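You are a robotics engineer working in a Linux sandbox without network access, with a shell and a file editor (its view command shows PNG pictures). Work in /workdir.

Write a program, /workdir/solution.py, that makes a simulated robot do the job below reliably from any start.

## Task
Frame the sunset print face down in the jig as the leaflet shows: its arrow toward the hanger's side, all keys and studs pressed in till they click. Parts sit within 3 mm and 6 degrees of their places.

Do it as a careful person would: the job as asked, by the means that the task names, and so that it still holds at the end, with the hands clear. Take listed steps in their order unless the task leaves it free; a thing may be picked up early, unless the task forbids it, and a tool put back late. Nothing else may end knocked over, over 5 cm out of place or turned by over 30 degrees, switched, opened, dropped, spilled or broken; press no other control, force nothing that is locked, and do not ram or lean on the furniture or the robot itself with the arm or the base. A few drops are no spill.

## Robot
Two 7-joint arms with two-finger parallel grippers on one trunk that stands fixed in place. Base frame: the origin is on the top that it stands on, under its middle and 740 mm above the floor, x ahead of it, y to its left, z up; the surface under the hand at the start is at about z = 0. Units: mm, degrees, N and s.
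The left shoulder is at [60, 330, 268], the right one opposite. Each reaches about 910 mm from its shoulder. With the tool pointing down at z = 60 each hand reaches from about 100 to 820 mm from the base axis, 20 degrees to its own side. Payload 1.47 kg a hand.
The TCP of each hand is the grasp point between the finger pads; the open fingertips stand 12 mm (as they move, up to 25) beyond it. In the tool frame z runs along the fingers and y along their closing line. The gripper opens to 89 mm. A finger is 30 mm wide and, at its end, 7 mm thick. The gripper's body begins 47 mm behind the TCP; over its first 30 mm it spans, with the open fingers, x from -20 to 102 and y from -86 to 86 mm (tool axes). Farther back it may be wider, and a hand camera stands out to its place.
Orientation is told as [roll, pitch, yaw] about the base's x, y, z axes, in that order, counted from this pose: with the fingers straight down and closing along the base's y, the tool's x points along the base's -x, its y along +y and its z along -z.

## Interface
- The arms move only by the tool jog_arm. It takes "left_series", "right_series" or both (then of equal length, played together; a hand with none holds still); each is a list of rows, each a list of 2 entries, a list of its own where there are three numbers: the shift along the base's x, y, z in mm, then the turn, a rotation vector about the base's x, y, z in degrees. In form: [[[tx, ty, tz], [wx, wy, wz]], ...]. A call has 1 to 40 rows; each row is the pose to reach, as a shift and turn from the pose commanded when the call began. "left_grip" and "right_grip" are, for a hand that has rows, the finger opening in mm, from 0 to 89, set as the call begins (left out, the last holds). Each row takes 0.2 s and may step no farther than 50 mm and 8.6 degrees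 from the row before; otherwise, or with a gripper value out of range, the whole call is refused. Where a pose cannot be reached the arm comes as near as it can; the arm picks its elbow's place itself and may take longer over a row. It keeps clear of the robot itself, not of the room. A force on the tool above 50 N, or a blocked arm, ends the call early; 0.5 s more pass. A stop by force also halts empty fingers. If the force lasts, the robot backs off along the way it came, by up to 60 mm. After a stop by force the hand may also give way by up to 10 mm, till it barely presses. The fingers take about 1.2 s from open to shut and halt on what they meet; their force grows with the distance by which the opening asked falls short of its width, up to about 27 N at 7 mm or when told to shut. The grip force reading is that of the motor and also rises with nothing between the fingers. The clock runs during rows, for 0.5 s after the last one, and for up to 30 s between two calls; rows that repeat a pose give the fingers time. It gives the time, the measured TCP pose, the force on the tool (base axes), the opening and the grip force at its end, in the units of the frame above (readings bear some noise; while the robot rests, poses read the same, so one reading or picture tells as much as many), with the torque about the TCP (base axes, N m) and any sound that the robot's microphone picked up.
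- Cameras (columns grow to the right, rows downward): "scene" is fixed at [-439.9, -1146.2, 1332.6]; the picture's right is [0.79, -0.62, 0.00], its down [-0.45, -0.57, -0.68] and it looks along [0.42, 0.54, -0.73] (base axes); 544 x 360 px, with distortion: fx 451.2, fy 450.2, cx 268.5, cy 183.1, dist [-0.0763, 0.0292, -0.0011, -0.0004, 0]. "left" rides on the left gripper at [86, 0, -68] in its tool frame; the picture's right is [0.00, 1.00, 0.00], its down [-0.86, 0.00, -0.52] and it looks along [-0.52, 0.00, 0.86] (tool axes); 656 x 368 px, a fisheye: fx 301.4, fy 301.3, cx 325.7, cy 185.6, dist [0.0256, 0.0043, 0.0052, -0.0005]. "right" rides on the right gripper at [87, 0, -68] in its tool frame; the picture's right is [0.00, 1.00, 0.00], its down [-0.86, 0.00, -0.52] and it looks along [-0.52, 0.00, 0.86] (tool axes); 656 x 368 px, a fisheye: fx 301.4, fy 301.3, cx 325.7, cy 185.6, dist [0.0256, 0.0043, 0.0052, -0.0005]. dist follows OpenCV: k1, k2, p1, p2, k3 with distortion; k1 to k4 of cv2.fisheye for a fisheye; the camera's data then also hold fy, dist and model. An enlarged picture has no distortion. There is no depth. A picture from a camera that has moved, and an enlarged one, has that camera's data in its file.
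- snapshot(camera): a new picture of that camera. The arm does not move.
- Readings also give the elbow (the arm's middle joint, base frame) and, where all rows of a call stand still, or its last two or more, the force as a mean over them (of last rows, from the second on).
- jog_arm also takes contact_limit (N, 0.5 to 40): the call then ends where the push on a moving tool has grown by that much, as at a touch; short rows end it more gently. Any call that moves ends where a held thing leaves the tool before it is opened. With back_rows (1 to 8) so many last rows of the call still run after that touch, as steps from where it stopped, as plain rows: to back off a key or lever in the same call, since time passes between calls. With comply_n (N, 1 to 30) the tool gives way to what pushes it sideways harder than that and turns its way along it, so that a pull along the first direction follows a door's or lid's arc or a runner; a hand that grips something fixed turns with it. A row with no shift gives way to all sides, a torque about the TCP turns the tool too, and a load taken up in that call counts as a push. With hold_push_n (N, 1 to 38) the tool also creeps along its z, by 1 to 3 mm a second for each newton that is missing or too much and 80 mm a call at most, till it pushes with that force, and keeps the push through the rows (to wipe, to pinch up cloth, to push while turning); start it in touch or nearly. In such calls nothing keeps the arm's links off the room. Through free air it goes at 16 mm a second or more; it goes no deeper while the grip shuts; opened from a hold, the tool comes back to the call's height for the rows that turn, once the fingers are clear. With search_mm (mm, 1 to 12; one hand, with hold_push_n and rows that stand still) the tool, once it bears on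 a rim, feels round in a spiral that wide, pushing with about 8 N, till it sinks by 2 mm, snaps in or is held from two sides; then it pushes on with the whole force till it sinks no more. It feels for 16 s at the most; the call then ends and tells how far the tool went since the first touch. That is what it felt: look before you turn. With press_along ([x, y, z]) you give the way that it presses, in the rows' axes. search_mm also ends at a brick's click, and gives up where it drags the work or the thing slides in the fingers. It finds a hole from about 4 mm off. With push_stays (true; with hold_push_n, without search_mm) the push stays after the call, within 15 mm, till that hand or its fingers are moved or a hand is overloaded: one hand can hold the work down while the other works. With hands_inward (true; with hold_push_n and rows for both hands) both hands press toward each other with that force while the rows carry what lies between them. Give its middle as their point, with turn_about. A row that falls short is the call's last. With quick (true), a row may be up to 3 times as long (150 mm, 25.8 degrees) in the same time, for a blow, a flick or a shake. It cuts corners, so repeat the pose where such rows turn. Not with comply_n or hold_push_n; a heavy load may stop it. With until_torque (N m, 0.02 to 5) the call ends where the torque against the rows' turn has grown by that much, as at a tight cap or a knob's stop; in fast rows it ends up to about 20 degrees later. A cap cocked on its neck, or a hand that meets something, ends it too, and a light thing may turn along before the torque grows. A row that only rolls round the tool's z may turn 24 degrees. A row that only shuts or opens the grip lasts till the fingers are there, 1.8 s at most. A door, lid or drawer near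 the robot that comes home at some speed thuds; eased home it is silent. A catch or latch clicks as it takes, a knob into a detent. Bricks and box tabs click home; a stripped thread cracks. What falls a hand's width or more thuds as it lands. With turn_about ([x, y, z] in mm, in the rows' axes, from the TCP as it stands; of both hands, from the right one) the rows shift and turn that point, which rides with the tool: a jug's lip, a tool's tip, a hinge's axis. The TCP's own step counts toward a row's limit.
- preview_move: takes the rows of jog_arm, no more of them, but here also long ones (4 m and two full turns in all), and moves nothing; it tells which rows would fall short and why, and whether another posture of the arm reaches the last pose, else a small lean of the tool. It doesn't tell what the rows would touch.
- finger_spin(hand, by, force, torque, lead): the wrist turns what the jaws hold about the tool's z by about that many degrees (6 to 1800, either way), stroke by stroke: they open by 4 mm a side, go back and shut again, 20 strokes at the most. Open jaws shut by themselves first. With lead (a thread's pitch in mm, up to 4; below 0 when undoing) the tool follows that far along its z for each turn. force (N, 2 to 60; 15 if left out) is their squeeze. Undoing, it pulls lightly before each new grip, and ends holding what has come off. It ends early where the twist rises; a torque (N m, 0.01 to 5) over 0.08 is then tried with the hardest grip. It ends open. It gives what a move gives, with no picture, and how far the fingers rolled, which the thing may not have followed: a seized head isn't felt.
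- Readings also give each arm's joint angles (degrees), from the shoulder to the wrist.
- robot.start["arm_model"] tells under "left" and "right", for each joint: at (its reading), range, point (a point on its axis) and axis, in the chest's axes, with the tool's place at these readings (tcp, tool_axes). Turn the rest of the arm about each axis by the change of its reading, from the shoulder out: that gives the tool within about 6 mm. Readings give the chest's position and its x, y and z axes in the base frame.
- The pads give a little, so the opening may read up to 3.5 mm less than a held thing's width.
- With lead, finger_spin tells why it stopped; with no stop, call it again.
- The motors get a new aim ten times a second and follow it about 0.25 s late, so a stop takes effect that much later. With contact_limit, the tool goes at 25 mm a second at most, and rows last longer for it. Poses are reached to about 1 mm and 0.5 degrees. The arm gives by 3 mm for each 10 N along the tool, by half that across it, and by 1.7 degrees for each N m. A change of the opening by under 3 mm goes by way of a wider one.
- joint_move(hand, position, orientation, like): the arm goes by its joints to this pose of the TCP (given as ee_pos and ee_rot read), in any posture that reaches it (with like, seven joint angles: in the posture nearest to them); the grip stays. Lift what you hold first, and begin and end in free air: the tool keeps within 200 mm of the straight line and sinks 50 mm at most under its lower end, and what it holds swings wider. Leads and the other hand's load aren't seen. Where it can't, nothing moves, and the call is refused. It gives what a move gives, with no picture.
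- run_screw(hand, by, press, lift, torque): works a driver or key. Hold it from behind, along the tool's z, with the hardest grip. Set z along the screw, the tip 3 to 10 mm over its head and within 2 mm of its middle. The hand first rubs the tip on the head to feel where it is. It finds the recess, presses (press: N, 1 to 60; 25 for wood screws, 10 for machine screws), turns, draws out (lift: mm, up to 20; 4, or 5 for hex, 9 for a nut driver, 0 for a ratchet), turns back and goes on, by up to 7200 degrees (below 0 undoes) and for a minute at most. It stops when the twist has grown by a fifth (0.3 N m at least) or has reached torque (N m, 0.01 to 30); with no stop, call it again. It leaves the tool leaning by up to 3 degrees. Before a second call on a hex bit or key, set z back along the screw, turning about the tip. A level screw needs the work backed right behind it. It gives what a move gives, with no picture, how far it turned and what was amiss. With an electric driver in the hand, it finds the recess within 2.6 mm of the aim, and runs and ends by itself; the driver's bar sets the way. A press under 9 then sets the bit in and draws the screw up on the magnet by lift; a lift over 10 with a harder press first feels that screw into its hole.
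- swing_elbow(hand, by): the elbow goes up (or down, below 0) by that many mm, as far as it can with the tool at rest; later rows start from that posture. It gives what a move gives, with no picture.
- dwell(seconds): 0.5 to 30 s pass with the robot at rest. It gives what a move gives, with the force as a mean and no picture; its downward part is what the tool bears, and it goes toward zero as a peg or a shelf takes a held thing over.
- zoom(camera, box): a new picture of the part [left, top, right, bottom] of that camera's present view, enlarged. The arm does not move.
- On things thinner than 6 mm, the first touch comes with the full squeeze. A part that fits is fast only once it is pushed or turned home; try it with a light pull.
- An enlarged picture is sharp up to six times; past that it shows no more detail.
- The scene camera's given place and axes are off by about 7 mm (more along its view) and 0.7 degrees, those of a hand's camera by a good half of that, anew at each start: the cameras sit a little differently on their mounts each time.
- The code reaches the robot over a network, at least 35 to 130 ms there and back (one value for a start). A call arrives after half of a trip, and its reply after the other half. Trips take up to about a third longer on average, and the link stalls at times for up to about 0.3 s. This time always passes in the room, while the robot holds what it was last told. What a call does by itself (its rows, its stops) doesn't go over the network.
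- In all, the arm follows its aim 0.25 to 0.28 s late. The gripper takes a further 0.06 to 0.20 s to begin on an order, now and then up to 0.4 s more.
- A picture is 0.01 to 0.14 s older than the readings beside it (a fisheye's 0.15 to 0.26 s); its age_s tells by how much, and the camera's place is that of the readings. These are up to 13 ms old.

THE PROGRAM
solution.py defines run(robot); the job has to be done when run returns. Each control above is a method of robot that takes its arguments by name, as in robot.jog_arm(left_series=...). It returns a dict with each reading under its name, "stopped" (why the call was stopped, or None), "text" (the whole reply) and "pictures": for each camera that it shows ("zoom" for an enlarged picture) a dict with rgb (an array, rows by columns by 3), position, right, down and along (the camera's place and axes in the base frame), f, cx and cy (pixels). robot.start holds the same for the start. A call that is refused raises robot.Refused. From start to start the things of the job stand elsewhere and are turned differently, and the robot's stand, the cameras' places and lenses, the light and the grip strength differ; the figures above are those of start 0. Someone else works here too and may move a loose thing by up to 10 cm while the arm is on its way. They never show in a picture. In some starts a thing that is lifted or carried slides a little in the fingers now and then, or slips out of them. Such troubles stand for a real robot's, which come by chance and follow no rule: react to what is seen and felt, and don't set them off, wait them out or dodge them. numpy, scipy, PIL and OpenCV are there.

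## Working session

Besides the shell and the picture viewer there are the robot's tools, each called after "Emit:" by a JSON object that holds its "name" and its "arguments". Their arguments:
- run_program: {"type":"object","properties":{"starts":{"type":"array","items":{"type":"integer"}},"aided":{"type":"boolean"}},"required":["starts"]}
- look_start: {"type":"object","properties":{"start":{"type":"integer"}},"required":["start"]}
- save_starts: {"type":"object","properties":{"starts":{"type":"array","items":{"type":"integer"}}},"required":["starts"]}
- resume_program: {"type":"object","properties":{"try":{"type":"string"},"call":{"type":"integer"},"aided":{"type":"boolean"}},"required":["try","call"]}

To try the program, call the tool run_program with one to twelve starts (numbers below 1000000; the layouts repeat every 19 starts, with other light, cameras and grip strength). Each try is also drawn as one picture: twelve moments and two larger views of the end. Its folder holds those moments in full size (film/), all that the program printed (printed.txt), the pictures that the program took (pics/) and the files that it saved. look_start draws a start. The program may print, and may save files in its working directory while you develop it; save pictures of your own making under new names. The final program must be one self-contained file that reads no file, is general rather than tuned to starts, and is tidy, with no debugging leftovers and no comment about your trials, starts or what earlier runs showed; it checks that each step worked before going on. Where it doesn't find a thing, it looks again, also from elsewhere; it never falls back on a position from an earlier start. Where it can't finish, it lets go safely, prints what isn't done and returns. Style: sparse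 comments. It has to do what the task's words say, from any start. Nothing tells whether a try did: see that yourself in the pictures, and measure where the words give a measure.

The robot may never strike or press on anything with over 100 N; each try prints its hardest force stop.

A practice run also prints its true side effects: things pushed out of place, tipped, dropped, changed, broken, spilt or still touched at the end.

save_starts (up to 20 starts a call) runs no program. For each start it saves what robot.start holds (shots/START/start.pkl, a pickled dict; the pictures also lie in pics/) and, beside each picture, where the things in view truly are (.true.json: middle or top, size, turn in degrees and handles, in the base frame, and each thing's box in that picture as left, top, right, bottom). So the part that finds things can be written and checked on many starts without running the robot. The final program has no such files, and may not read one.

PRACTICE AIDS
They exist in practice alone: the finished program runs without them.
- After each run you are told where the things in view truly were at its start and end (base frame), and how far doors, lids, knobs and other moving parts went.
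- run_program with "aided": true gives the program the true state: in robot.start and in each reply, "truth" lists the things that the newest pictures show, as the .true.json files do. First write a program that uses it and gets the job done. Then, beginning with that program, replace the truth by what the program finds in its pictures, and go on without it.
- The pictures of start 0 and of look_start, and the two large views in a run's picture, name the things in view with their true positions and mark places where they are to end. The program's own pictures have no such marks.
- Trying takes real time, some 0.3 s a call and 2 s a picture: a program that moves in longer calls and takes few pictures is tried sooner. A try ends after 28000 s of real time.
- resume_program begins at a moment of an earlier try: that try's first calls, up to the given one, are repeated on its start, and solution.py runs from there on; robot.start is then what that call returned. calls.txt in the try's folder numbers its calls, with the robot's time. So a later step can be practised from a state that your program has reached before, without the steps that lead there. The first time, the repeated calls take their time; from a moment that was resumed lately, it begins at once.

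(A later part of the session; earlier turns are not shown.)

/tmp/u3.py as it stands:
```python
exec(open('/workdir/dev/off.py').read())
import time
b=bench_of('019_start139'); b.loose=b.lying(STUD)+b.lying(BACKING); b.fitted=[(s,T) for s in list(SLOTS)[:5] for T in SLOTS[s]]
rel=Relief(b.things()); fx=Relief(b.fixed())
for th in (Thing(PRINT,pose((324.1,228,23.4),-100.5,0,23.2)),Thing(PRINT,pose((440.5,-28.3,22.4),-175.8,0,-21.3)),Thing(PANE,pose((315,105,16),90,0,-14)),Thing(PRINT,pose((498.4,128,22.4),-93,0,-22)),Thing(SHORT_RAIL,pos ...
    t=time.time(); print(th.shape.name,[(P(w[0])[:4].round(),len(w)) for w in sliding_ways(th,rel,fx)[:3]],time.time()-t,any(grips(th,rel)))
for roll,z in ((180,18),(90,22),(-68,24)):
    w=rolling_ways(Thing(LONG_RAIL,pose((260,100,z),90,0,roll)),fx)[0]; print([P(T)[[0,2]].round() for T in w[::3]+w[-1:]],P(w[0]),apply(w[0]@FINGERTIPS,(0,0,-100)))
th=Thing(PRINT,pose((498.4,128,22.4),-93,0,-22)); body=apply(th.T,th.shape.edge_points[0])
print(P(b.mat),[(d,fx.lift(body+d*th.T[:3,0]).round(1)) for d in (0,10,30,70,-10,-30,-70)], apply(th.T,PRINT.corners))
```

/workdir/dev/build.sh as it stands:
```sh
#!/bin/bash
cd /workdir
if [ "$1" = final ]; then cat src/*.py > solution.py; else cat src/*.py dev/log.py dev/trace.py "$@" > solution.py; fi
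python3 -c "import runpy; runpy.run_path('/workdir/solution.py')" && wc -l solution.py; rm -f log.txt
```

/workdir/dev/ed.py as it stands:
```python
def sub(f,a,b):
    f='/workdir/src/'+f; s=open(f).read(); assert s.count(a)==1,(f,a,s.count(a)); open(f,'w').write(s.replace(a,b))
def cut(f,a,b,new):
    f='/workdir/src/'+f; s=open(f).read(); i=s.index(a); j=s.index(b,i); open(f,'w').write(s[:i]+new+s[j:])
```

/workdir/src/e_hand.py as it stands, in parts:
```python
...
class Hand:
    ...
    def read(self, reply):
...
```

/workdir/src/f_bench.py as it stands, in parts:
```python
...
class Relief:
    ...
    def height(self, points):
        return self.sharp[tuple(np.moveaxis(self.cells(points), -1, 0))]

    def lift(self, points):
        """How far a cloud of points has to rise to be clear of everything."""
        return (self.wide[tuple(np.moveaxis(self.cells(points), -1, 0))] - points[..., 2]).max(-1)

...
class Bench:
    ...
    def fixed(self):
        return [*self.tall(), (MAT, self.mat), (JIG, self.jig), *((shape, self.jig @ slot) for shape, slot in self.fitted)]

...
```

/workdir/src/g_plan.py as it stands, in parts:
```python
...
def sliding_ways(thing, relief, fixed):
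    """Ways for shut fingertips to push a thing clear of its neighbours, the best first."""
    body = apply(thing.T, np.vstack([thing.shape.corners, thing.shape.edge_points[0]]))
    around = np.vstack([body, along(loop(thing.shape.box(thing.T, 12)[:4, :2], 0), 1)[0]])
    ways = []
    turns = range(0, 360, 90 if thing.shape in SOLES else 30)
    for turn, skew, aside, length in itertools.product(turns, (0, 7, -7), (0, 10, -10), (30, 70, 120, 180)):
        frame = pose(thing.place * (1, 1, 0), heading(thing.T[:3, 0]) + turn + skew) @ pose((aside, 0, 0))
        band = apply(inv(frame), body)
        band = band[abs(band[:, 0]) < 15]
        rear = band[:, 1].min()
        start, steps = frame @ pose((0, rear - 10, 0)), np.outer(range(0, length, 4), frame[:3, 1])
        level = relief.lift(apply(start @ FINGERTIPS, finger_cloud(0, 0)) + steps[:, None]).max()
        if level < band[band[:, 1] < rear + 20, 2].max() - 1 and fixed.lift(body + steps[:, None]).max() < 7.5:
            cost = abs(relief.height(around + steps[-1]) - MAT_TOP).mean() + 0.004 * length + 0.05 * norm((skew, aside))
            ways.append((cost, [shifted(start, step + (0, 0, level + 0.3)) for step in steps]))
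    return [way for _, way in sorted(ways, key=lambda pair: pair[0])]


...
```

```bash
cd /workdir && cat > /tmp/e4.py <<'E'
exec(open('/workdir/dev/ed.py').read())
sub('g_plan.py',"""        if level < band[band[:, 1] < rear + 20, 2].max() - 1 and fixed.lift(body + steps[:, None]).max() < 7.5:
""","""        climb = (fixed.height(body + steps[2:, None]) - body[:, 2]).max()
        if level < band[band[:, 1] < rear + 20, 2].max() - 1 and climb < 7:
""")
E
python3 /tmp/e4.py; python3 /tmp/u3.py | head -6; dev/build.sh dev/lay2.py
```

```text
print [(array([351., 314.,  21., 162.]), 45), (array([351., 314.,  21., 162.]), 30), (array([341., 316.,  17., 162.]), 45)] 0.16059350967407227 False
print [(array([529., -11.,  27., 101.]), 30), (array([528.,  -1.,  28., 101.]), 30), (array([529., -11.,  27., 101.]), 18)] 0.149519681930542 False
pane [(array([326., 195.,  21., 173.]), 45), (array([316., 195.,   9., 173.]), 45), (array([326., 195.,  21., 173.]), 30)] 0.1371917724609375 False
print [(array([504.,  39.,  21.,  -3.]), 45), (array([504.,  39.,  21.,  -3.]), 30), (array([504.,  39.,  21.,  -3.]), 18)] 0.1468508243560791 False
short rail [(array([ 499.,  162.,   21., -174.]), 8), (array([513.,  34.,   9.,   6.]), 8), (array([505.,  32.,  18.,  -1.]), 8)] 0.12810969352722168 False
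key [(array([321., 121.,  21., 173.]), 30), (array([321.,  75.,  21.,   7.]), 30), (array([318., 119.,   9., 180.]), 45)] 0.28172898292541504 True
1973 solution.py
```

Emit:
{"name": "run_program", "arguments": {"starts": [145,146,147,148,149,150,151,152,139,140]}}

```text
start 145: the program ran to its end; ended at 779 s after 269 calls; force stops 0; side effects: none; picture: runs/022_start145/film.png
truly, at the start (base frame, mm): framing jig middle [412.0, 15.0, 19.0], turned -90.0 degrees; long mitred rail middle [195.0, 84.0, 18.0], turned 166.0 degrees; short mitred rail middle [409.0, -184.0, 18.0], turned 51.0 degrees; long mitred rail middle [179.0, -302.0, 18.0], turned 106.0 degrees; short mitred rail middle [529.0, -255.0, 17.0], turned -144.0 degrees; narrow pane middle [303.0, 265.0, 18.0], turned -90.0 degrees; window mount middle [479.0, 265.0, 18.0], turned -90.0 degrees; sunset print middle [215.0, 265.0, 19.0], turned -90.0 degrees; frame backing middle [391.0, 265.0, 20.0], turned -90.0 degrees; butterfly key middle [118.0, 8.0, 7.0], turned -180.0 degrees; butterfly key middle [472.0, -334.0, 16.0], turned 105.0 degrees; butterfly key middle [278.0, -43.0, 16.0], turned 173.0 degrees; butterfly key middle [118.0, -163.0, 7.0], turned -16.0 degrees; press stud middle [392.0, -373.0, 10.0], turned 72.0 degrees; press stud middle [349.0, -371.0, 10.0], turned 166.0 degrees; press stud middle [291.0, -329.0, 19.0], turned 2.0 degrees
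truly, at the end (base frame, mm): framing jig middle [412.0, 15.0, 19.0], turned -90.0 degrees; long mitred rail middle [195.0, 84.0, 18.0], turned 166.0 degrees; short mitred rail middle [409.0, -184.0, 18.0], turned 51.0 degrees; long mitred rail middle [179.0, -302.0, 18.0], turned 106.0 degrees; short mitred rail middle [540.0, -281.0, 16.0], turned -162.0 degrees; narrow pane middle [303.0, 265.0, 18.0], turned -90.0 degrees; window mount middle [317.0, -37.0, 18.0], turned -96.0 degrees; sunset print middle [215.0, 265.0, 19.0], turned -90.0 degrees; frame backing middle [391.0, 265.0, 20.0], turned -90.0 degrees; butterfly key middle [118.0, 8.0, 7.0], turned -180.0 degrees; butterfly key middle [472.0, -334.0, 16.0], turned 105.0 degrees; butterfly key middle [275.0, -43.0, 16.0], turned 172.0 degrees; butterfly key middle [118.0, -163.0, 7.0], turned -16.0 degrees; press stud middle [392.0, -373.0, 10.0], turned 72.0 degrees; press stud middle [349.0, -371.0, 10.0], turned 166.0 degrees; press stud middle [291.0, -329.0, 19.0], turned 2.0 degrees
Not done: long rail, long rail, short rail, short rail, key, key, key, key, pane, mount, print, backing, stud, stud, stud, stud. Stopped at the first of these, as dev end.

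start 146: the program ran to its end; ended at 654 s after 194 calls; force stops 0; side effects: none; picture: runs/022_start146/film.png
truly, at the start (base frame, mm): framing jig middle [412.0, 65.0, 19.0], turned -90.0 degrees; long mitred rail middle [115.0, 162.0, 9.0], turned -98.0 degrees; short mitred rail middle [442.0, -124.0, 18.0], turned 0.0 degrees; long mitred rail middle [207.0, 65.0, 18.0], turned -90.0 degrees; short mitred rail middle [477.0, -218.0, 18.0], turned -97.0 degrees; narrow pane middle [303.0, 315.0, 18.0], turned -90.0 degrees; window mount middle [479.0, 315.0, 18.0], turned -90.0 degrees; sunset print middle [215.0, 315.0, 19.0], turned -90.0 degrees; frame backing middle [391.0, 315.0, 20.0], turned -90.0 degrees; butterfly key middle [173.0, -299.0, 7.0], turned -148.0 degrees; butterfly key middle [266.0, -145.0, 16.0], turned 163.0 degrees; butterfly key middle [66.0, -90.0, 7.0], turned 116.0 degrees; butterfly key middle [191.0, -82.0, 16.0], turned -36.0 degrees; press stud middle [175.0, -237.0, 19.0], turned -158.0 degrees; press stud middle [418.0, -298.0, 10.0], turned 5.0 degrees; press stud middle [338.0, -320.0, 10.0], turned -91.0 degrees
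truly, at the end (base frame, mm): framing jig middle [412.0, 65.0, 19.0], turned -90.0 degrees; long mitred rail middle [115.0, 162.0, 9.0], turned -98.0 degrees; short mitred rail middle [442.0, -124.0, 18.0], turned 0.0 degrees; long mitred rail middle [207.0, 65.0, 18.0], turned -90.0 degrees; short mitred rail middle [477.0, -218.0, 18.0], turned -97.0 degrees; narrow pane middle [303.0, 315.0, 18.0], turned -90.0 degrees; window mount middle [308.0, 24.0, 10.0], turned 90.0 degrees; sunset print middle [215.0, 315.0, 19.0], turned -90.0 degrees; frame backing middle [391.0, 315.0, 20.0], turned -90.0 degrees; butterfly key middle [173.0, -299.0, 7.0], turned -148.0 degrees; butterfly key middle [266.0, -145.0, 16.0], turned 163.0 degrees; butterfly key middle [66.0, -90.0, 7.0], turned 116.0 degrees; butterfly key middle [191.0, -82.0, 16.0], turned -36.0 degrees; press stud middle [175.0, -237.0, 19.0], turned -158.0 degrees; press stud middle [418.0, -298.0, 10.0], turned 5.0 degrees; press stud middle [338.0, -320.0, 10.0], turned -91.0 degrees
Not done: long rail, long rail, short rail, short rail, key, key, key, key, pane, mount, print, backing, stud, stud, stud, stud. Stopped at the first of these, as no way was found to take the mount.

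start 147: the program ran to its end; ended at 902 s after 309 calls; force stops 0; side effects: none; picture: runs/022_start147/film.png
truly, at the start (base frame, mm): framing jig middle [412.0, 115.0, 19.0], turned -90.0 degrees; long mitred rail middle [272.0, 115.0, 18.0], turned -90.0 degrees; short mitred rail middle [365.0, -49.0, 18.0], turned -7.0 degrees; long mitred rail middle [185.0, -2.0, 18.0], turned 92.0 degrees; short mitred rail middle [382.0, -336.0, 9.0], turned 79.0 degrees; narrow pane middle [303.0, 365.0, 18.0], turned -90.0 degrees; window mount middle [479.0, 365.0, 18.0], turned -90.0 degrees; sunset print middle [215.0, 365.0, 19.0], turned -90.0 degrees; frame backing middle [391.0, 365.0, 20.0], turned -90.0 degrees; butterfly key middle [287.0, -271.0, 7.0], turned -19.0 degrees; butterfly key middle [301.0, -132.0, 16.0], turned -118.0 degrees; butterfly key middle [98.0, -36.0, 7.0], turned -90.0 degrees; butterfly key middle [216.0, -298.0, 7.0], turned 6.0 degrees; press stud middle [410.0, -240.0, 10.0], turned -136.0 degrees; press stud middle [107.0, 179.0, 10.0], turned 164.0 degrees; press stud middle [179.0, 134.0, 19.0], turned 38.0 degrees
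truly, at the end (base frame, mm): framing jig middle [412.0, 115.0, 19.0], turned -90.0 degrees; long mitred rail middle [306.0, 47.0, 25.0], turned -95.0 degrees; short mitred rail middle [365.0, -49.0, 18.0], turned -7.0 degrees; long mitred rail middle [185.0, -2.0, 18.0], turned 92.0 degrees; short mitred rail middle [382.0, -336.0, 9.0], turned 79.0 degrees; narrow pane middle [303.0, 365.0, 18.0], turned -90.0 degrees; window mount middle [479.0, 365.0, 18.0], turned -90.0 degrees; sunset print middle [215.0, 365.0, 19.0], turned -90.0 degrees; frame backing middle [391.0, 365.0, 20.0], turned -90.0 degrees; butterfly key middle [287.0, -271.0, 7.0], turned -19.0 degrees; butterfly key middle [301.0, -132.0, 16.0], turned -118.0 degrees; butterfly key middle [98.0, -36.0, 7.0], turned -90.0 degrees; butterfly key middle [216.0, -298.0, 7.0], turned 6.0 degrees; press stud middle [410.0, -240.0, 10.0], turned -136.0 degrees; press stud middle [107.0, 179.0, 10.0], turned 164.0 degrees; press stud middle [179.0, 134.0, 19.0], turned 38.0 degrees
Not done: long rail, long rail, short rail, short rail, key, key, key, key, pane, mount, print, backing, stud, stud, stud, stud. Stopped at the first of these, as no way was found to take the long rail.

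start 148: the program ran to its end; ended at 846 s after 245 calls; force stops 0; side effects: none; picture: runs/022_start148/film.png
truly, at the start (base frame, mm): framing jig middle [412.0, 115.0, 19.0], turned -90.0 degrees; long mitred rail middle [70.0, -156.0, 9.0], turned 38.0 degrees; short mitred rail middle [492.0, -194.0, 18.0], turned 3.0 degrees; long mitred rail middle [207.0, 115.0, 18.0], turned -90.0 degrees; short mitred rail middle [405.0, -87.0, 18.0], turned -127.0 degrees; narrow pane middle [303.0, 365.0, 18.0], turned -90.0 degrees; window mount middle [479.0, 365.0, 18.0], turned -90.0 degrees; sunset print middle [215.0, 365.0, 19.0], turned -90.0 degrees; frame backing middle [391.0, 365.0, 20.0], turned -90.0 degrees; butterfly key middle [309.0, -147.0, 16.0], turned -53.0 degrees; butterfly key middle [128.0, 68.0, 7.0], turned 161.0 degrees; butterfly key middle [417.0, -318.0, 7.0], turned 138.0 degrees; butterfly key middle [325.0, -87.0, 16.0], turned -10.0 degrees; press stud middle [230.0, -234.0, 19.0], turned 128.0 degrees; press stud middle [406.0, -227.0, 19.0], turned 98.0 degrees; press stud middle [282.0, 60.0, 19.0], turned 172.0 degrees
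truly, at the end (base frame, mm): framing jig middle [412.0, 115.0, 19.0], turned -90.0 degrees; long mitred rail middle [70.0, -156.0, 9.0], turned 38.0 degrees; short mitred rail middle [492.0, -194.0, 18.0], turned 3.0 degrees; long mitred rail middle [208.0, 115.0, 18.0], turned -90.0 degrees; short mitred rail middle [405.0, -87.0, 18.0], turned -127.0 degrees; narrow pane middle [282.0, 127.0, 25.0], turned -137.0 degrees; window mount middle [479.0, 365.0, 18.0], turned -90.0 degrees; sunset print middle [215.0, 365.0, 19.0], turned -90.0 degrees; frame backing middle [391.0, 365.0, 20.0], turned -90.0 degrees; butterfly key middle [309.0, -147.0, 16.0], turned -53.0 degrees; butterfly key middle [128.0, 68.0, 7.0], turned 161.0 degrees; butterfly key middle [417.0, -318.0, 7.0], turned 138.0 degrees; butterfly key middle [321.0, -78.0, 16.0], turned 42.0 degrees; press stud middle [230.0, -234.0, 19.0], turned 128.0 degrees; press stud middle [406.0, -227.0, 19.0], turned 98.0 degrees; press stud middle [324.0, 76.0, 20.0], turned 1.0 degrees
Not done: long rail, long rail, short rail, short rail, key, key, key, key, pane, mount, print, backing, stud, stud, stud, stud. Stopped at the first of these, as dev end.

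start 149: the program ran to its end; ended at 884 s after 319 calls; force stops 0; side effects: none; picture: runs/022_start149/film.png
truly, at the start (base frame, mm): framing jig middle [412.0, 115.0, 19.0], turned -90.0 degrees; long mitred rail middle [272.0, 115.0, 18.0], turned -90.0 degrees; short mitred rail middle [442.0, -74.0, 18.0], turned 0.0 degrees; long mitred rail middle [207.0, 115.0, 18.0], turned -90.0 degrees; short mitred rail middle [361.0, -202.0, 18.0], turned 56.0 degrees; narrow pane middle [303.0, 365.0, 18.0], turned -90.0 degrees; window mount middle [479.0, 365.0, 18.0], turned -90.0 degrees; sunset print middle [215.0, 365.0, 19.0], turned -90.0 degrees; frame backing middle [391.0, 365.0, 20.0], turned -90.0 degrees; butterfly key middle [178.0, -44.0, 16.0], turned -118.0 degrees; butterfly key middle [277.0, -141.0, 16.0], turned -81.0 degrees; butterfly key middle [159.0, 19.0, 7.0], turned -72.0 degrees; butterfly key middle [278.0, -63.0, 16.0], turned 108.0 degrees; press stud middle [277.0, -23.0, 19.0], turned 5.0 degrees; press stud middle [504.0, -210.0, 19.0], turned -75.0 degrees; press stud middle [228.0, -291.0, 10.0], turned 113.0 degrees
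truly, at the end (base frame, mm): framing jig middle [412.0, 115.0, 19.0], turned -90.0 degrees; long mitred rail middle [268.0, 247.0, 24.0], turned -174.0 degrees; short mitred rail middle [442.0, -74.0, 18.0], turned 0.0 degrees; long mitred rail middle [207.0, 115.0, 18.0], turned -90.0 degrees; short mitred rail middle [361.0, -202.0, 18.0], turned 56.0 degrees; narrow pane middle [303.0, 365.0, 18.0], turned -90.0 degrees; window mount middle [479.0, 365.0, 18.0], turned -90.0 degrees; sunset print middle [215.0, 365.0, 19.0], turned -90.0 degrees; frame backing middle [391.0, 365.0, 20.0], turned -90.0 degrees; butterfly key middle [178.0, -44.0, 16.0], turned -118.0 degrees; butterfly key middle [277.0, -141.0, 16.0], turned -81.0 degrees; butterfly key middle [159.0, 19.0, 7.0], turned -72.0 degrees; butterfly key middle [278.0, -63.0, 16.0], turned 108.0 degrees; press stud middle [266.0, -26.0, 17.0], turned -54.0 degrees; press stud middle [504.0, -210.0, 19.0], turned -75.0 degrees; press stud middle [228.0, -291.0, 10.0], turned 113.0 degrees
Not done: long rail, long rail, short rail, short rail, key, key, key, key, pane, mount, print, backing, stud, stud, stud, stud. Stopped at the first of these, as dev end.

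start 150: the program ran to its end; ended at 926 s after 254 calls; force stops 0; side effects: none; picture: runs/022_start150/film.png
truly, at the start (base frame, mm): framing jig middle [427.0, 227.0, 19.0], turned 85.0 degrees; long mitred rail middle [272.0, 215.0, 18.0], turned -90.0 degrees; short mitred rail middle [442.0, 25.0, 18.0], turned 0.0 degrees; long mitred rail middle [207.0, 215.0, 18.0], turned -90.0 degrees; short mitred rail middle [446.0, -86.0, 18.0], turned -144.0 degrees; narrow pane middle [303.0, 465.0, 18.0], turned -90.0 degrees; window mount middle [479.0, 465.0, 18.0], turned -90.0 degrees; sunset print middle [215.0, 465.0, 19.0], turned -90.0 degrees; frame backing middle [391.0, 465.0, 20.0], turned -90.0 degrees; butterfly key middle [152.0, -184.0, 7.0], turned -67.0 degrees; butterfly key middle [511.0, -188.0, 7.0], turned -167.0 degrees; butterfly key middle [304.0, -177.0, 7.0], turned 164.0 degrees; butterfly key middle [277.0, -58.0, 16.0], turned -55.0 degrees; press stud middle [288.0, 12.0, 19.0], turned 60.0 degrees; press stud middle [155.0, 170.0, 10.0], turned -171.0 degrees; press stud middle [143.0, 29.0, 10.0], turned -46.0 degrees
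truly, at the end (base frame, mm): framing jig middle [427.0, 227.0, 19.0], turned 85.0 degrees; long mitred rail middle [265.0, 217.0, 18.0], turned -95.0 degrees; short mitred rail middle [442.0, 26.0, 18.0], turned 0.0 degrees; long mitred rail middle [207.0, 215.0, 18.0], turned -90.0 degrees; short mitred rail middle [446.0, -86.0, 18.0], turned -144.0 degrees; narrow pane middle [325.0, 82.0, 10.0], turned 172.0 degrees; window mount middle [479.0, 465.0, 18.0], turned -90.0 degrees; sunset print middle [215.0, 465.0, 19.0], turned -90.0 degrees; frame backing middle [391.0, 465.0, 20.0], turned -90.0 degrees; butterfly key middle [152.0, -184.0, 7.0], turned -67.0 degrees; butterfly key middle [511.0, -188.0, 7.0], turned -167.0 degrees; butterfly key middle [304.0, -177.0, 7.0], turned 164.0 degrees; butterfly key middle [277.0, -58.0, 16.0], turned -55.0 degrees; press stud middle [288.0, 12.0, 19.0], turned 60.0 degrees; press stud middle [155.0, 170.0, 10.0], turned -171.0 degrees; press stud middle [143.0, 29.0, 10.0], turned -46.0 degrees
Not done: long rail, long rail, short rail, short rail, key, key, key, key, pane, mount, print, backing, stud, stud, stud, stud. Stopped at the first of these, as dev cap.

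start 151: the program ran to its end; ended at 805 s after 249 calls; force stops 0; side effects: none; picture: runs/022_start151/film.png
truly, at the start (base frame, mm): framing jig middle [412.0, 65.0, 19.0], turned -90.0 degrees; long mitred rail middle [177.0, 21.0, 18.0], turned -180.0 degrees; short mitred rail middle [442.0, -124.0, 18.0], turned 0.0 degrees; long mitred rail middle [115.0, -141.0, 14.0], turned 140.0 degrees; short mitred rail middle [442.0, -194.0, 18.0], turned 0.0 degrees; narrow pane middle [303.0, 315.0, 18.0], turned -90.0 degrees; window mount middle [479.0, 315.0, 18.0], turned -90.0 degrees; sunset print middle [215.0, 315.0, 19.0], turned -90.0 degrees; frame backing middle [391.0, 315.0, 20.0], turned -90.0 degrees; butterfly key middle [487.0, -336.0, 7.0], turned -54.0 degrees; butterfly key middle [272.0, -196.0, 16.0], turned -17.0 degrees; butterfly key middle [240.0, -329.0, 7.0], turned -168.0 degrees; butterfly key middle [154.0, -256.0, 7.0], turned 65.0 degrees; press stud middle [420.0, -240.0, 19.0], turned -20.0 degrees; press stud middle [526.0, -240.0, 10.0], turned 142.0 degrees; press stud middle [294.0, -312.0, 10.0], turned 141.0 degrees
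truly, at the end (base frame, mm): framing jig middle [412.0, 65.0, 19.0], turned -90.0 degrees; long mitred rail middle [177.0, 21.0, 18.0], turned -180.0 degrees; short mitred rail middle [442.0, -124.0, 18.0], turned 0.0 degrees; long mitred rail middle [115.0, -141.0, 14.0], turned 140.0 degrees; short mitred rail middle [442.0, -194.0, 18.0], turned 0.0 degrees; narrow pane middle [427.0, -80.0, 17.0], turned 180.0 degrees; window mount middle [479.0, 315.0, 18.0], turned -90.0 degrees; sunset print middle [215.0, 315.0, 19.0], turned -90.0 degrees; frame backing middle [391.0, 315.0, 20.0], turned -90.0 degrees; butterfly key middle [487.0, -336.0, 7.0], turned -54.0 degrees; butterfly key middle [272.0, -196.0, 16.0], turned -17.0 degrees; butterfly key middle [240.0, -329.0, 7.0], turned -168.0 degrees; butterfly key middle [154.0, -256.0, 7.0], turned 65.0 degrees; press stud middle [420.0, -240.0, 19.0], turned -20.0 degrees; press stud middle [526.0, -240.0, 10.0], turned 142.0 degrees; press stud middle [294.0, -312.0, 10.0], turned 141.0 degrees
Not done: long rail, long rail, short rail, short rail, key, key, key, key, pane, mount, print, backing, stud, stud, stud, stud. Stopped at the first of these, as it was not found on the table.

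start 152: the program ran to its end; ended at 913 s after 297 calls; force stops 0; side effects: none; picture: runs/022_start152/film.png
truly, at the start (base frame, mm): framing jig middle [412.0, -85.0, 19.0], turned -90.0 degrees; long mitred rail middle [273.0, -85.0, 18.0], turned -90.0 degrees; short mitred rail middle [528.0, -437.0, 16.0], turned -160.0 degrees; long mitred rail middle [208.0, -85.0, 18.0], turned -90.0 degrees; short mitred rail middle [442.0, -344.0, 18.0], turned 0.0 degrees; narrow pane middle [303.0, 165.0, 18.0], turned -90.0 degrees; window mount middle [479.0, 165.0, 18.0], turned -90.0 degrees; sunset print middle [215.0, 165.0, 19.0], turned -90.0 degrees; frame backing middle [391.0, 165.0, 20.0], turned -90.0 degrees; butterfly key middle [191.0, -424.0, 16.0], turned 68.0 degrees; butterfly key middle [179.0, -299.0, 16.0], turned -170.0 degrees; butterfly key middle [386.0, -296.0, 16.0], turned -55.0 degrees; press stud middle [140.0, -420.0, 10.0], turned 144.0 degrees; press stud middle [357.0, -357.0, 19.0], turned 102.0 degrees; press stud middle [191.0, -256.0, 19.0], turned -6.0 degrees; press stud middle [115.0, -179.0, 10.0], turned -136.0 degrees
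truly, at the end (base frame, mm): framing jig middle [412.0, -85.0, 19.0], turned -90.0 degrees; long mitred rail middle [318.0, -45.0, 25.0], turned -95.0 degrees; short mitred rail middle [529.0, -437.0, 16.0], turned -159.0 degrees; long mitred rail middle [208.0, -85.0, 18.0], turned -90.0 degrees; short mitred rail middle [442.0, -344.0, 18.0], turned 0.0 degrees; narrow pane middle [303.0, 165.0, 18.0], turned -90.0 degrees; window mount middle [479.0, 165.0, 18.0], turned -90.0 degrees; sunset print middle [215.0, 165.0, 19.0], turned -90.0 degrees; frame backing middle [391.0, 165.0, 20.0], turned -90.0 degrees; butterfly key middle [191.0, -424.0, 16.0], turned 68.0 degrees; butterfly key middle [179.0, -299.0, 16.0], turned -170.0 degrees; butterfly key middle [386.0, -296.0, 16.0], turned -55.0 degrees; press stud middle [140.0, -420.0, 10.0], turned 144.0 degrees; press stud middle [357.0, -357.0, 19.0], turned 102.0 degrees; press stud middle [191.0, -256.0, 19.0], turned -6.0 degrees; press stud middle [115.0, -179.0, 10.0], turned -136.0 degrees
Not done: long rail, long rail, short rail, short rail, key, key, key, key, pane, mount, print, backing, stud, stud, stud, stud. Stopped at the first of these, as dev cap.

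start 139: the program ran to its end; ended at 804 s after 276 calls; force stops 0; side effects: none; picture: runs/022_start139/film.png
truly, at the start (base frame, mm): framing jig middle [412.0, 115.0, 19.0], turned -90.0 degrees; long mitred rail middle [163.0, -223.0, 15.0], turned 92.0 degrees; short mitred rail middle [442.0, -75.0, 18.0], turned 0.0 degrees; long mitred rail middle [178.0, 146.0, 18.0], turned -90.0 degrees; short mitred rail middle [453.0, -191.0, 18.0], turned 92.0 degrees; narrow pane middle [303.0, 365.0, 18.0], turned -90.0 degrees; window mount middle [479.0, 365.0, 18.0], turned -90.0 degrees; sunset print middle [215.0, 365.0, 19.0], turned -90.0 degrees; frame backing middle [391.0, 365.0, 20.0], turned -90.0 degrees; butterfly key middle [297.0, 61.0, 16.0], turned -44.0 degrees; butterfly key middle [304.0, 232.0, 16.0], turned -164.0 degrees; butterfly key middle [295.0, -32.0, 16.0], turned 133.0 degrees; butterfly key middle [122.0, 15.0, 7.0], turned 104.0 degrees; press stud middle [273.0, -163.0, 19.0], turned -74.0 degrees; press stud middle [232.0, -293.0, 10.0], turned 131.0 degrees; press stud middle [404.0, -116.0, 19.0], turned -102.0 degrees
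truly, at the end (base frame, mm): framing jig middle [412.0, 115.0, 19.0], turned -90.0 degrees; long mitred rail middle [162.0, -223.0, 15.0], turned 92.0 degrees; short mitred rail middle [442.0, -75.0, 18.0], turned 0.0 degrees; long mitred rail middle [178.0, 146.0, 18.0], turned -90.0 degrees; short mitred rail middle [453.0, -191.0, 18.0], turned 92.0 degrees; narrow pane middle [390.0, -23.0, 21.0], turned 0.0 degrees; window mount middle [479.0, 365.0, 18.0], turned -90.0 degrees; sunset print middle [215.0, 365.0, 19.0], turned -90.0 degrees; frame backing middle [391.0, 365.0, 20.0], turned -90.0 degrees; butterfly key middle [297.0, 61.0, 16.0], turned -44.0 degrees; butterfly key middle [304.0, 232.0, 16.0], turned -164.0 degrees; butterfly key middle [295.0, -32.0, 16.0], turned 133.0 degrees; butterfly key middle [122.0, 15.0, 7.0], turned 104.0 degrees; press stud middle [273.0, -163.0, 19.0], turned -74.0 degrees; press stud middle [232.0, -293.0, 10.0], turned 131.0 degrees; press stud middle [404.0, -116.0, 19.0], turned -102.0 degrees
Not done: long rail, long rail, short rail, short rail, key, key, key, key, pane, mount, print, backing, stud, stud, stud, stud. Stopped at the first of these, as it was not found on the table.

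start 140: the program ran to its end; ended at 798 s after 231 calls; force stops 0; side effects: none; picture: runs/022_start140/film.png
truly, at the start (base frame, mm): framing jig middle [412.0, 115.0, 19.0], turned -90.0 degrees; long mitred rail middle [272.0, 115.0, 18.0], turned -90.0 degrees; short mitred rail middle [368.0, -275.0, 9.0], turned 8.0 degrees; long mitred rail middle [207.0, 115.0, 18.0], turned -90.0 degrees; short mitred rail middle [195.0, -270.0, 9.0], turned -9.0 degrees; narrow pane middle [303.0, 365.0, 18.0], turned -90.0 degrees; window mount middle [479.0, 365.0, 18.0], turned -90.0 degrees; sunset print middle [215.0, 365.0, 19.0], turned -90.0 degrees; frame backing middle [391.0, 365.0, 20.0], turned -90.0 degrees; butterfly key middle [189.0, -46.0, 16.0], turned 173.0 degrees; butterfly key middle [491.0, -135.0, 16.0], turned 18.0 degrees; butterfly key middle [158.0, -210.0, 7.0], turned -134.0 degrees; butterfly key middle [486.0, -83.0, 16.0], turned 9.0 degrees; press stud middle [402.0, -101.0, 19.0], turned -69.0 degrees; press stud middle [196.0, -107.0, 19.0], turned 57.0 degrees; press stud middle [420.0, -52.0, 19.0], turned 129.0 degrees
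truly, at the end (base frame, mm): framing jig middle [412.0, 115.0, 19.0], turned -90.0 degrees; long mitred rail middle [357.0, -24.0, 25.0], turned -5.0 degrees; short mitred rail middle [368.0, -275.0, 9.0], turned 8.0 degrees; long mitred rail middle [207.0, 115.0, 18.0], turned -90.0 degrees; short mitred rail middle [195.0, -270.0, 9.0], turned -9.0 degrees; narrow pane middle [303.0, 365.0, 18.0], turned -90.0 degrees; window mount middle [479.0, 365.0, 18.0], turned -90.0 degrees; sunset print middle [215.0, 365.0, 19.0], turned -90.0 degrees; frame backing middle [391.0, 365.0, 20.0], turned -90.0 degrees; butterfly key middle [189.0, -46.0, 16.0], turned 173.0 degrees; butterfly key middle [491.0, -135.0, 16.0], turned 18.0 degrees; butterfly key middle [158.0, -210.0, 7.0], turned -134.0 degrees; butterfly key middle [486.0, -83.0, 16.0], turned 9.0 degrees; press stud middle [395.0, -116.0, 20.0], turned -22.0 degrees; press stud middle [196.0, -107.0, 19.0], turned 57.0 degrees; press stud middle [417.0, -89.0, 19.0], turned -142.0 degrees
Not done: long rail, long rail, short rail, short rail, key, key, key, key, pane, mount, print, backing, stud, stud, stud, stud. Stopped at the first of these, as no way was found to take the long rail.
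```

```bash
cd /workdir; ls runs | tail -30; wc -l src/*; cat dev/build.sh; cat /tmp/g.sh
```

```text
018_start127
018_start128
018_start131
019_start114
019_start127
019_start134
019_start137
019_start139
019_start140
019_start142
019_start144
020_start145
020_start146
020_start147
020_start148
020_start149
020_start150
020_start151
020_start152
021_start146
022_start139
022_start140
022_start145
022_start146
022_start147
022_start148
022_start149
022_start150
022_start151
022_start152
   88 src/a_base.py
  211 src/b_shapes.py
  189 src/c_vision.py
  222 src/d_find.py
  165 src/e_hand.py
  222 src/f_bench.py
  221 src/g_plan.py
  554 src/h_job.py
 1872 total
#!/bin/bash
cd /workdir
if [ "$1" = final ]; then cat src/*.py > solution.py; else cat src/*.py dev/log.py dev/trace.py "$@" > solution.py; fi
python3 -c "import runpy; runpy.run_path('/workdir/solution.py')" && wc -l solution.py; rm -f log.txt
#!/bin/bash
# run, nth DROP
n=$(grep -n DROP runs/$1/log.txt | sed -n "$2p" | cut -d: -f1)
tail -n +$n runs/$1/log.txt | grep '^DROP\|^PICK\|^=choose\|^=best_push\|^!!\|^INSERT\|^PUT' | sed 's/Goal.*//; s/Trouble the//; s/ s1 f[0-9]>//; s/=choose_plan -> //; s/fingers did not//' | cut -c1-75 | head -${3:-40} | awk '/^PICK|^DROP/{printf "\n"}{printf "%s | ", $0}'; echo
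```

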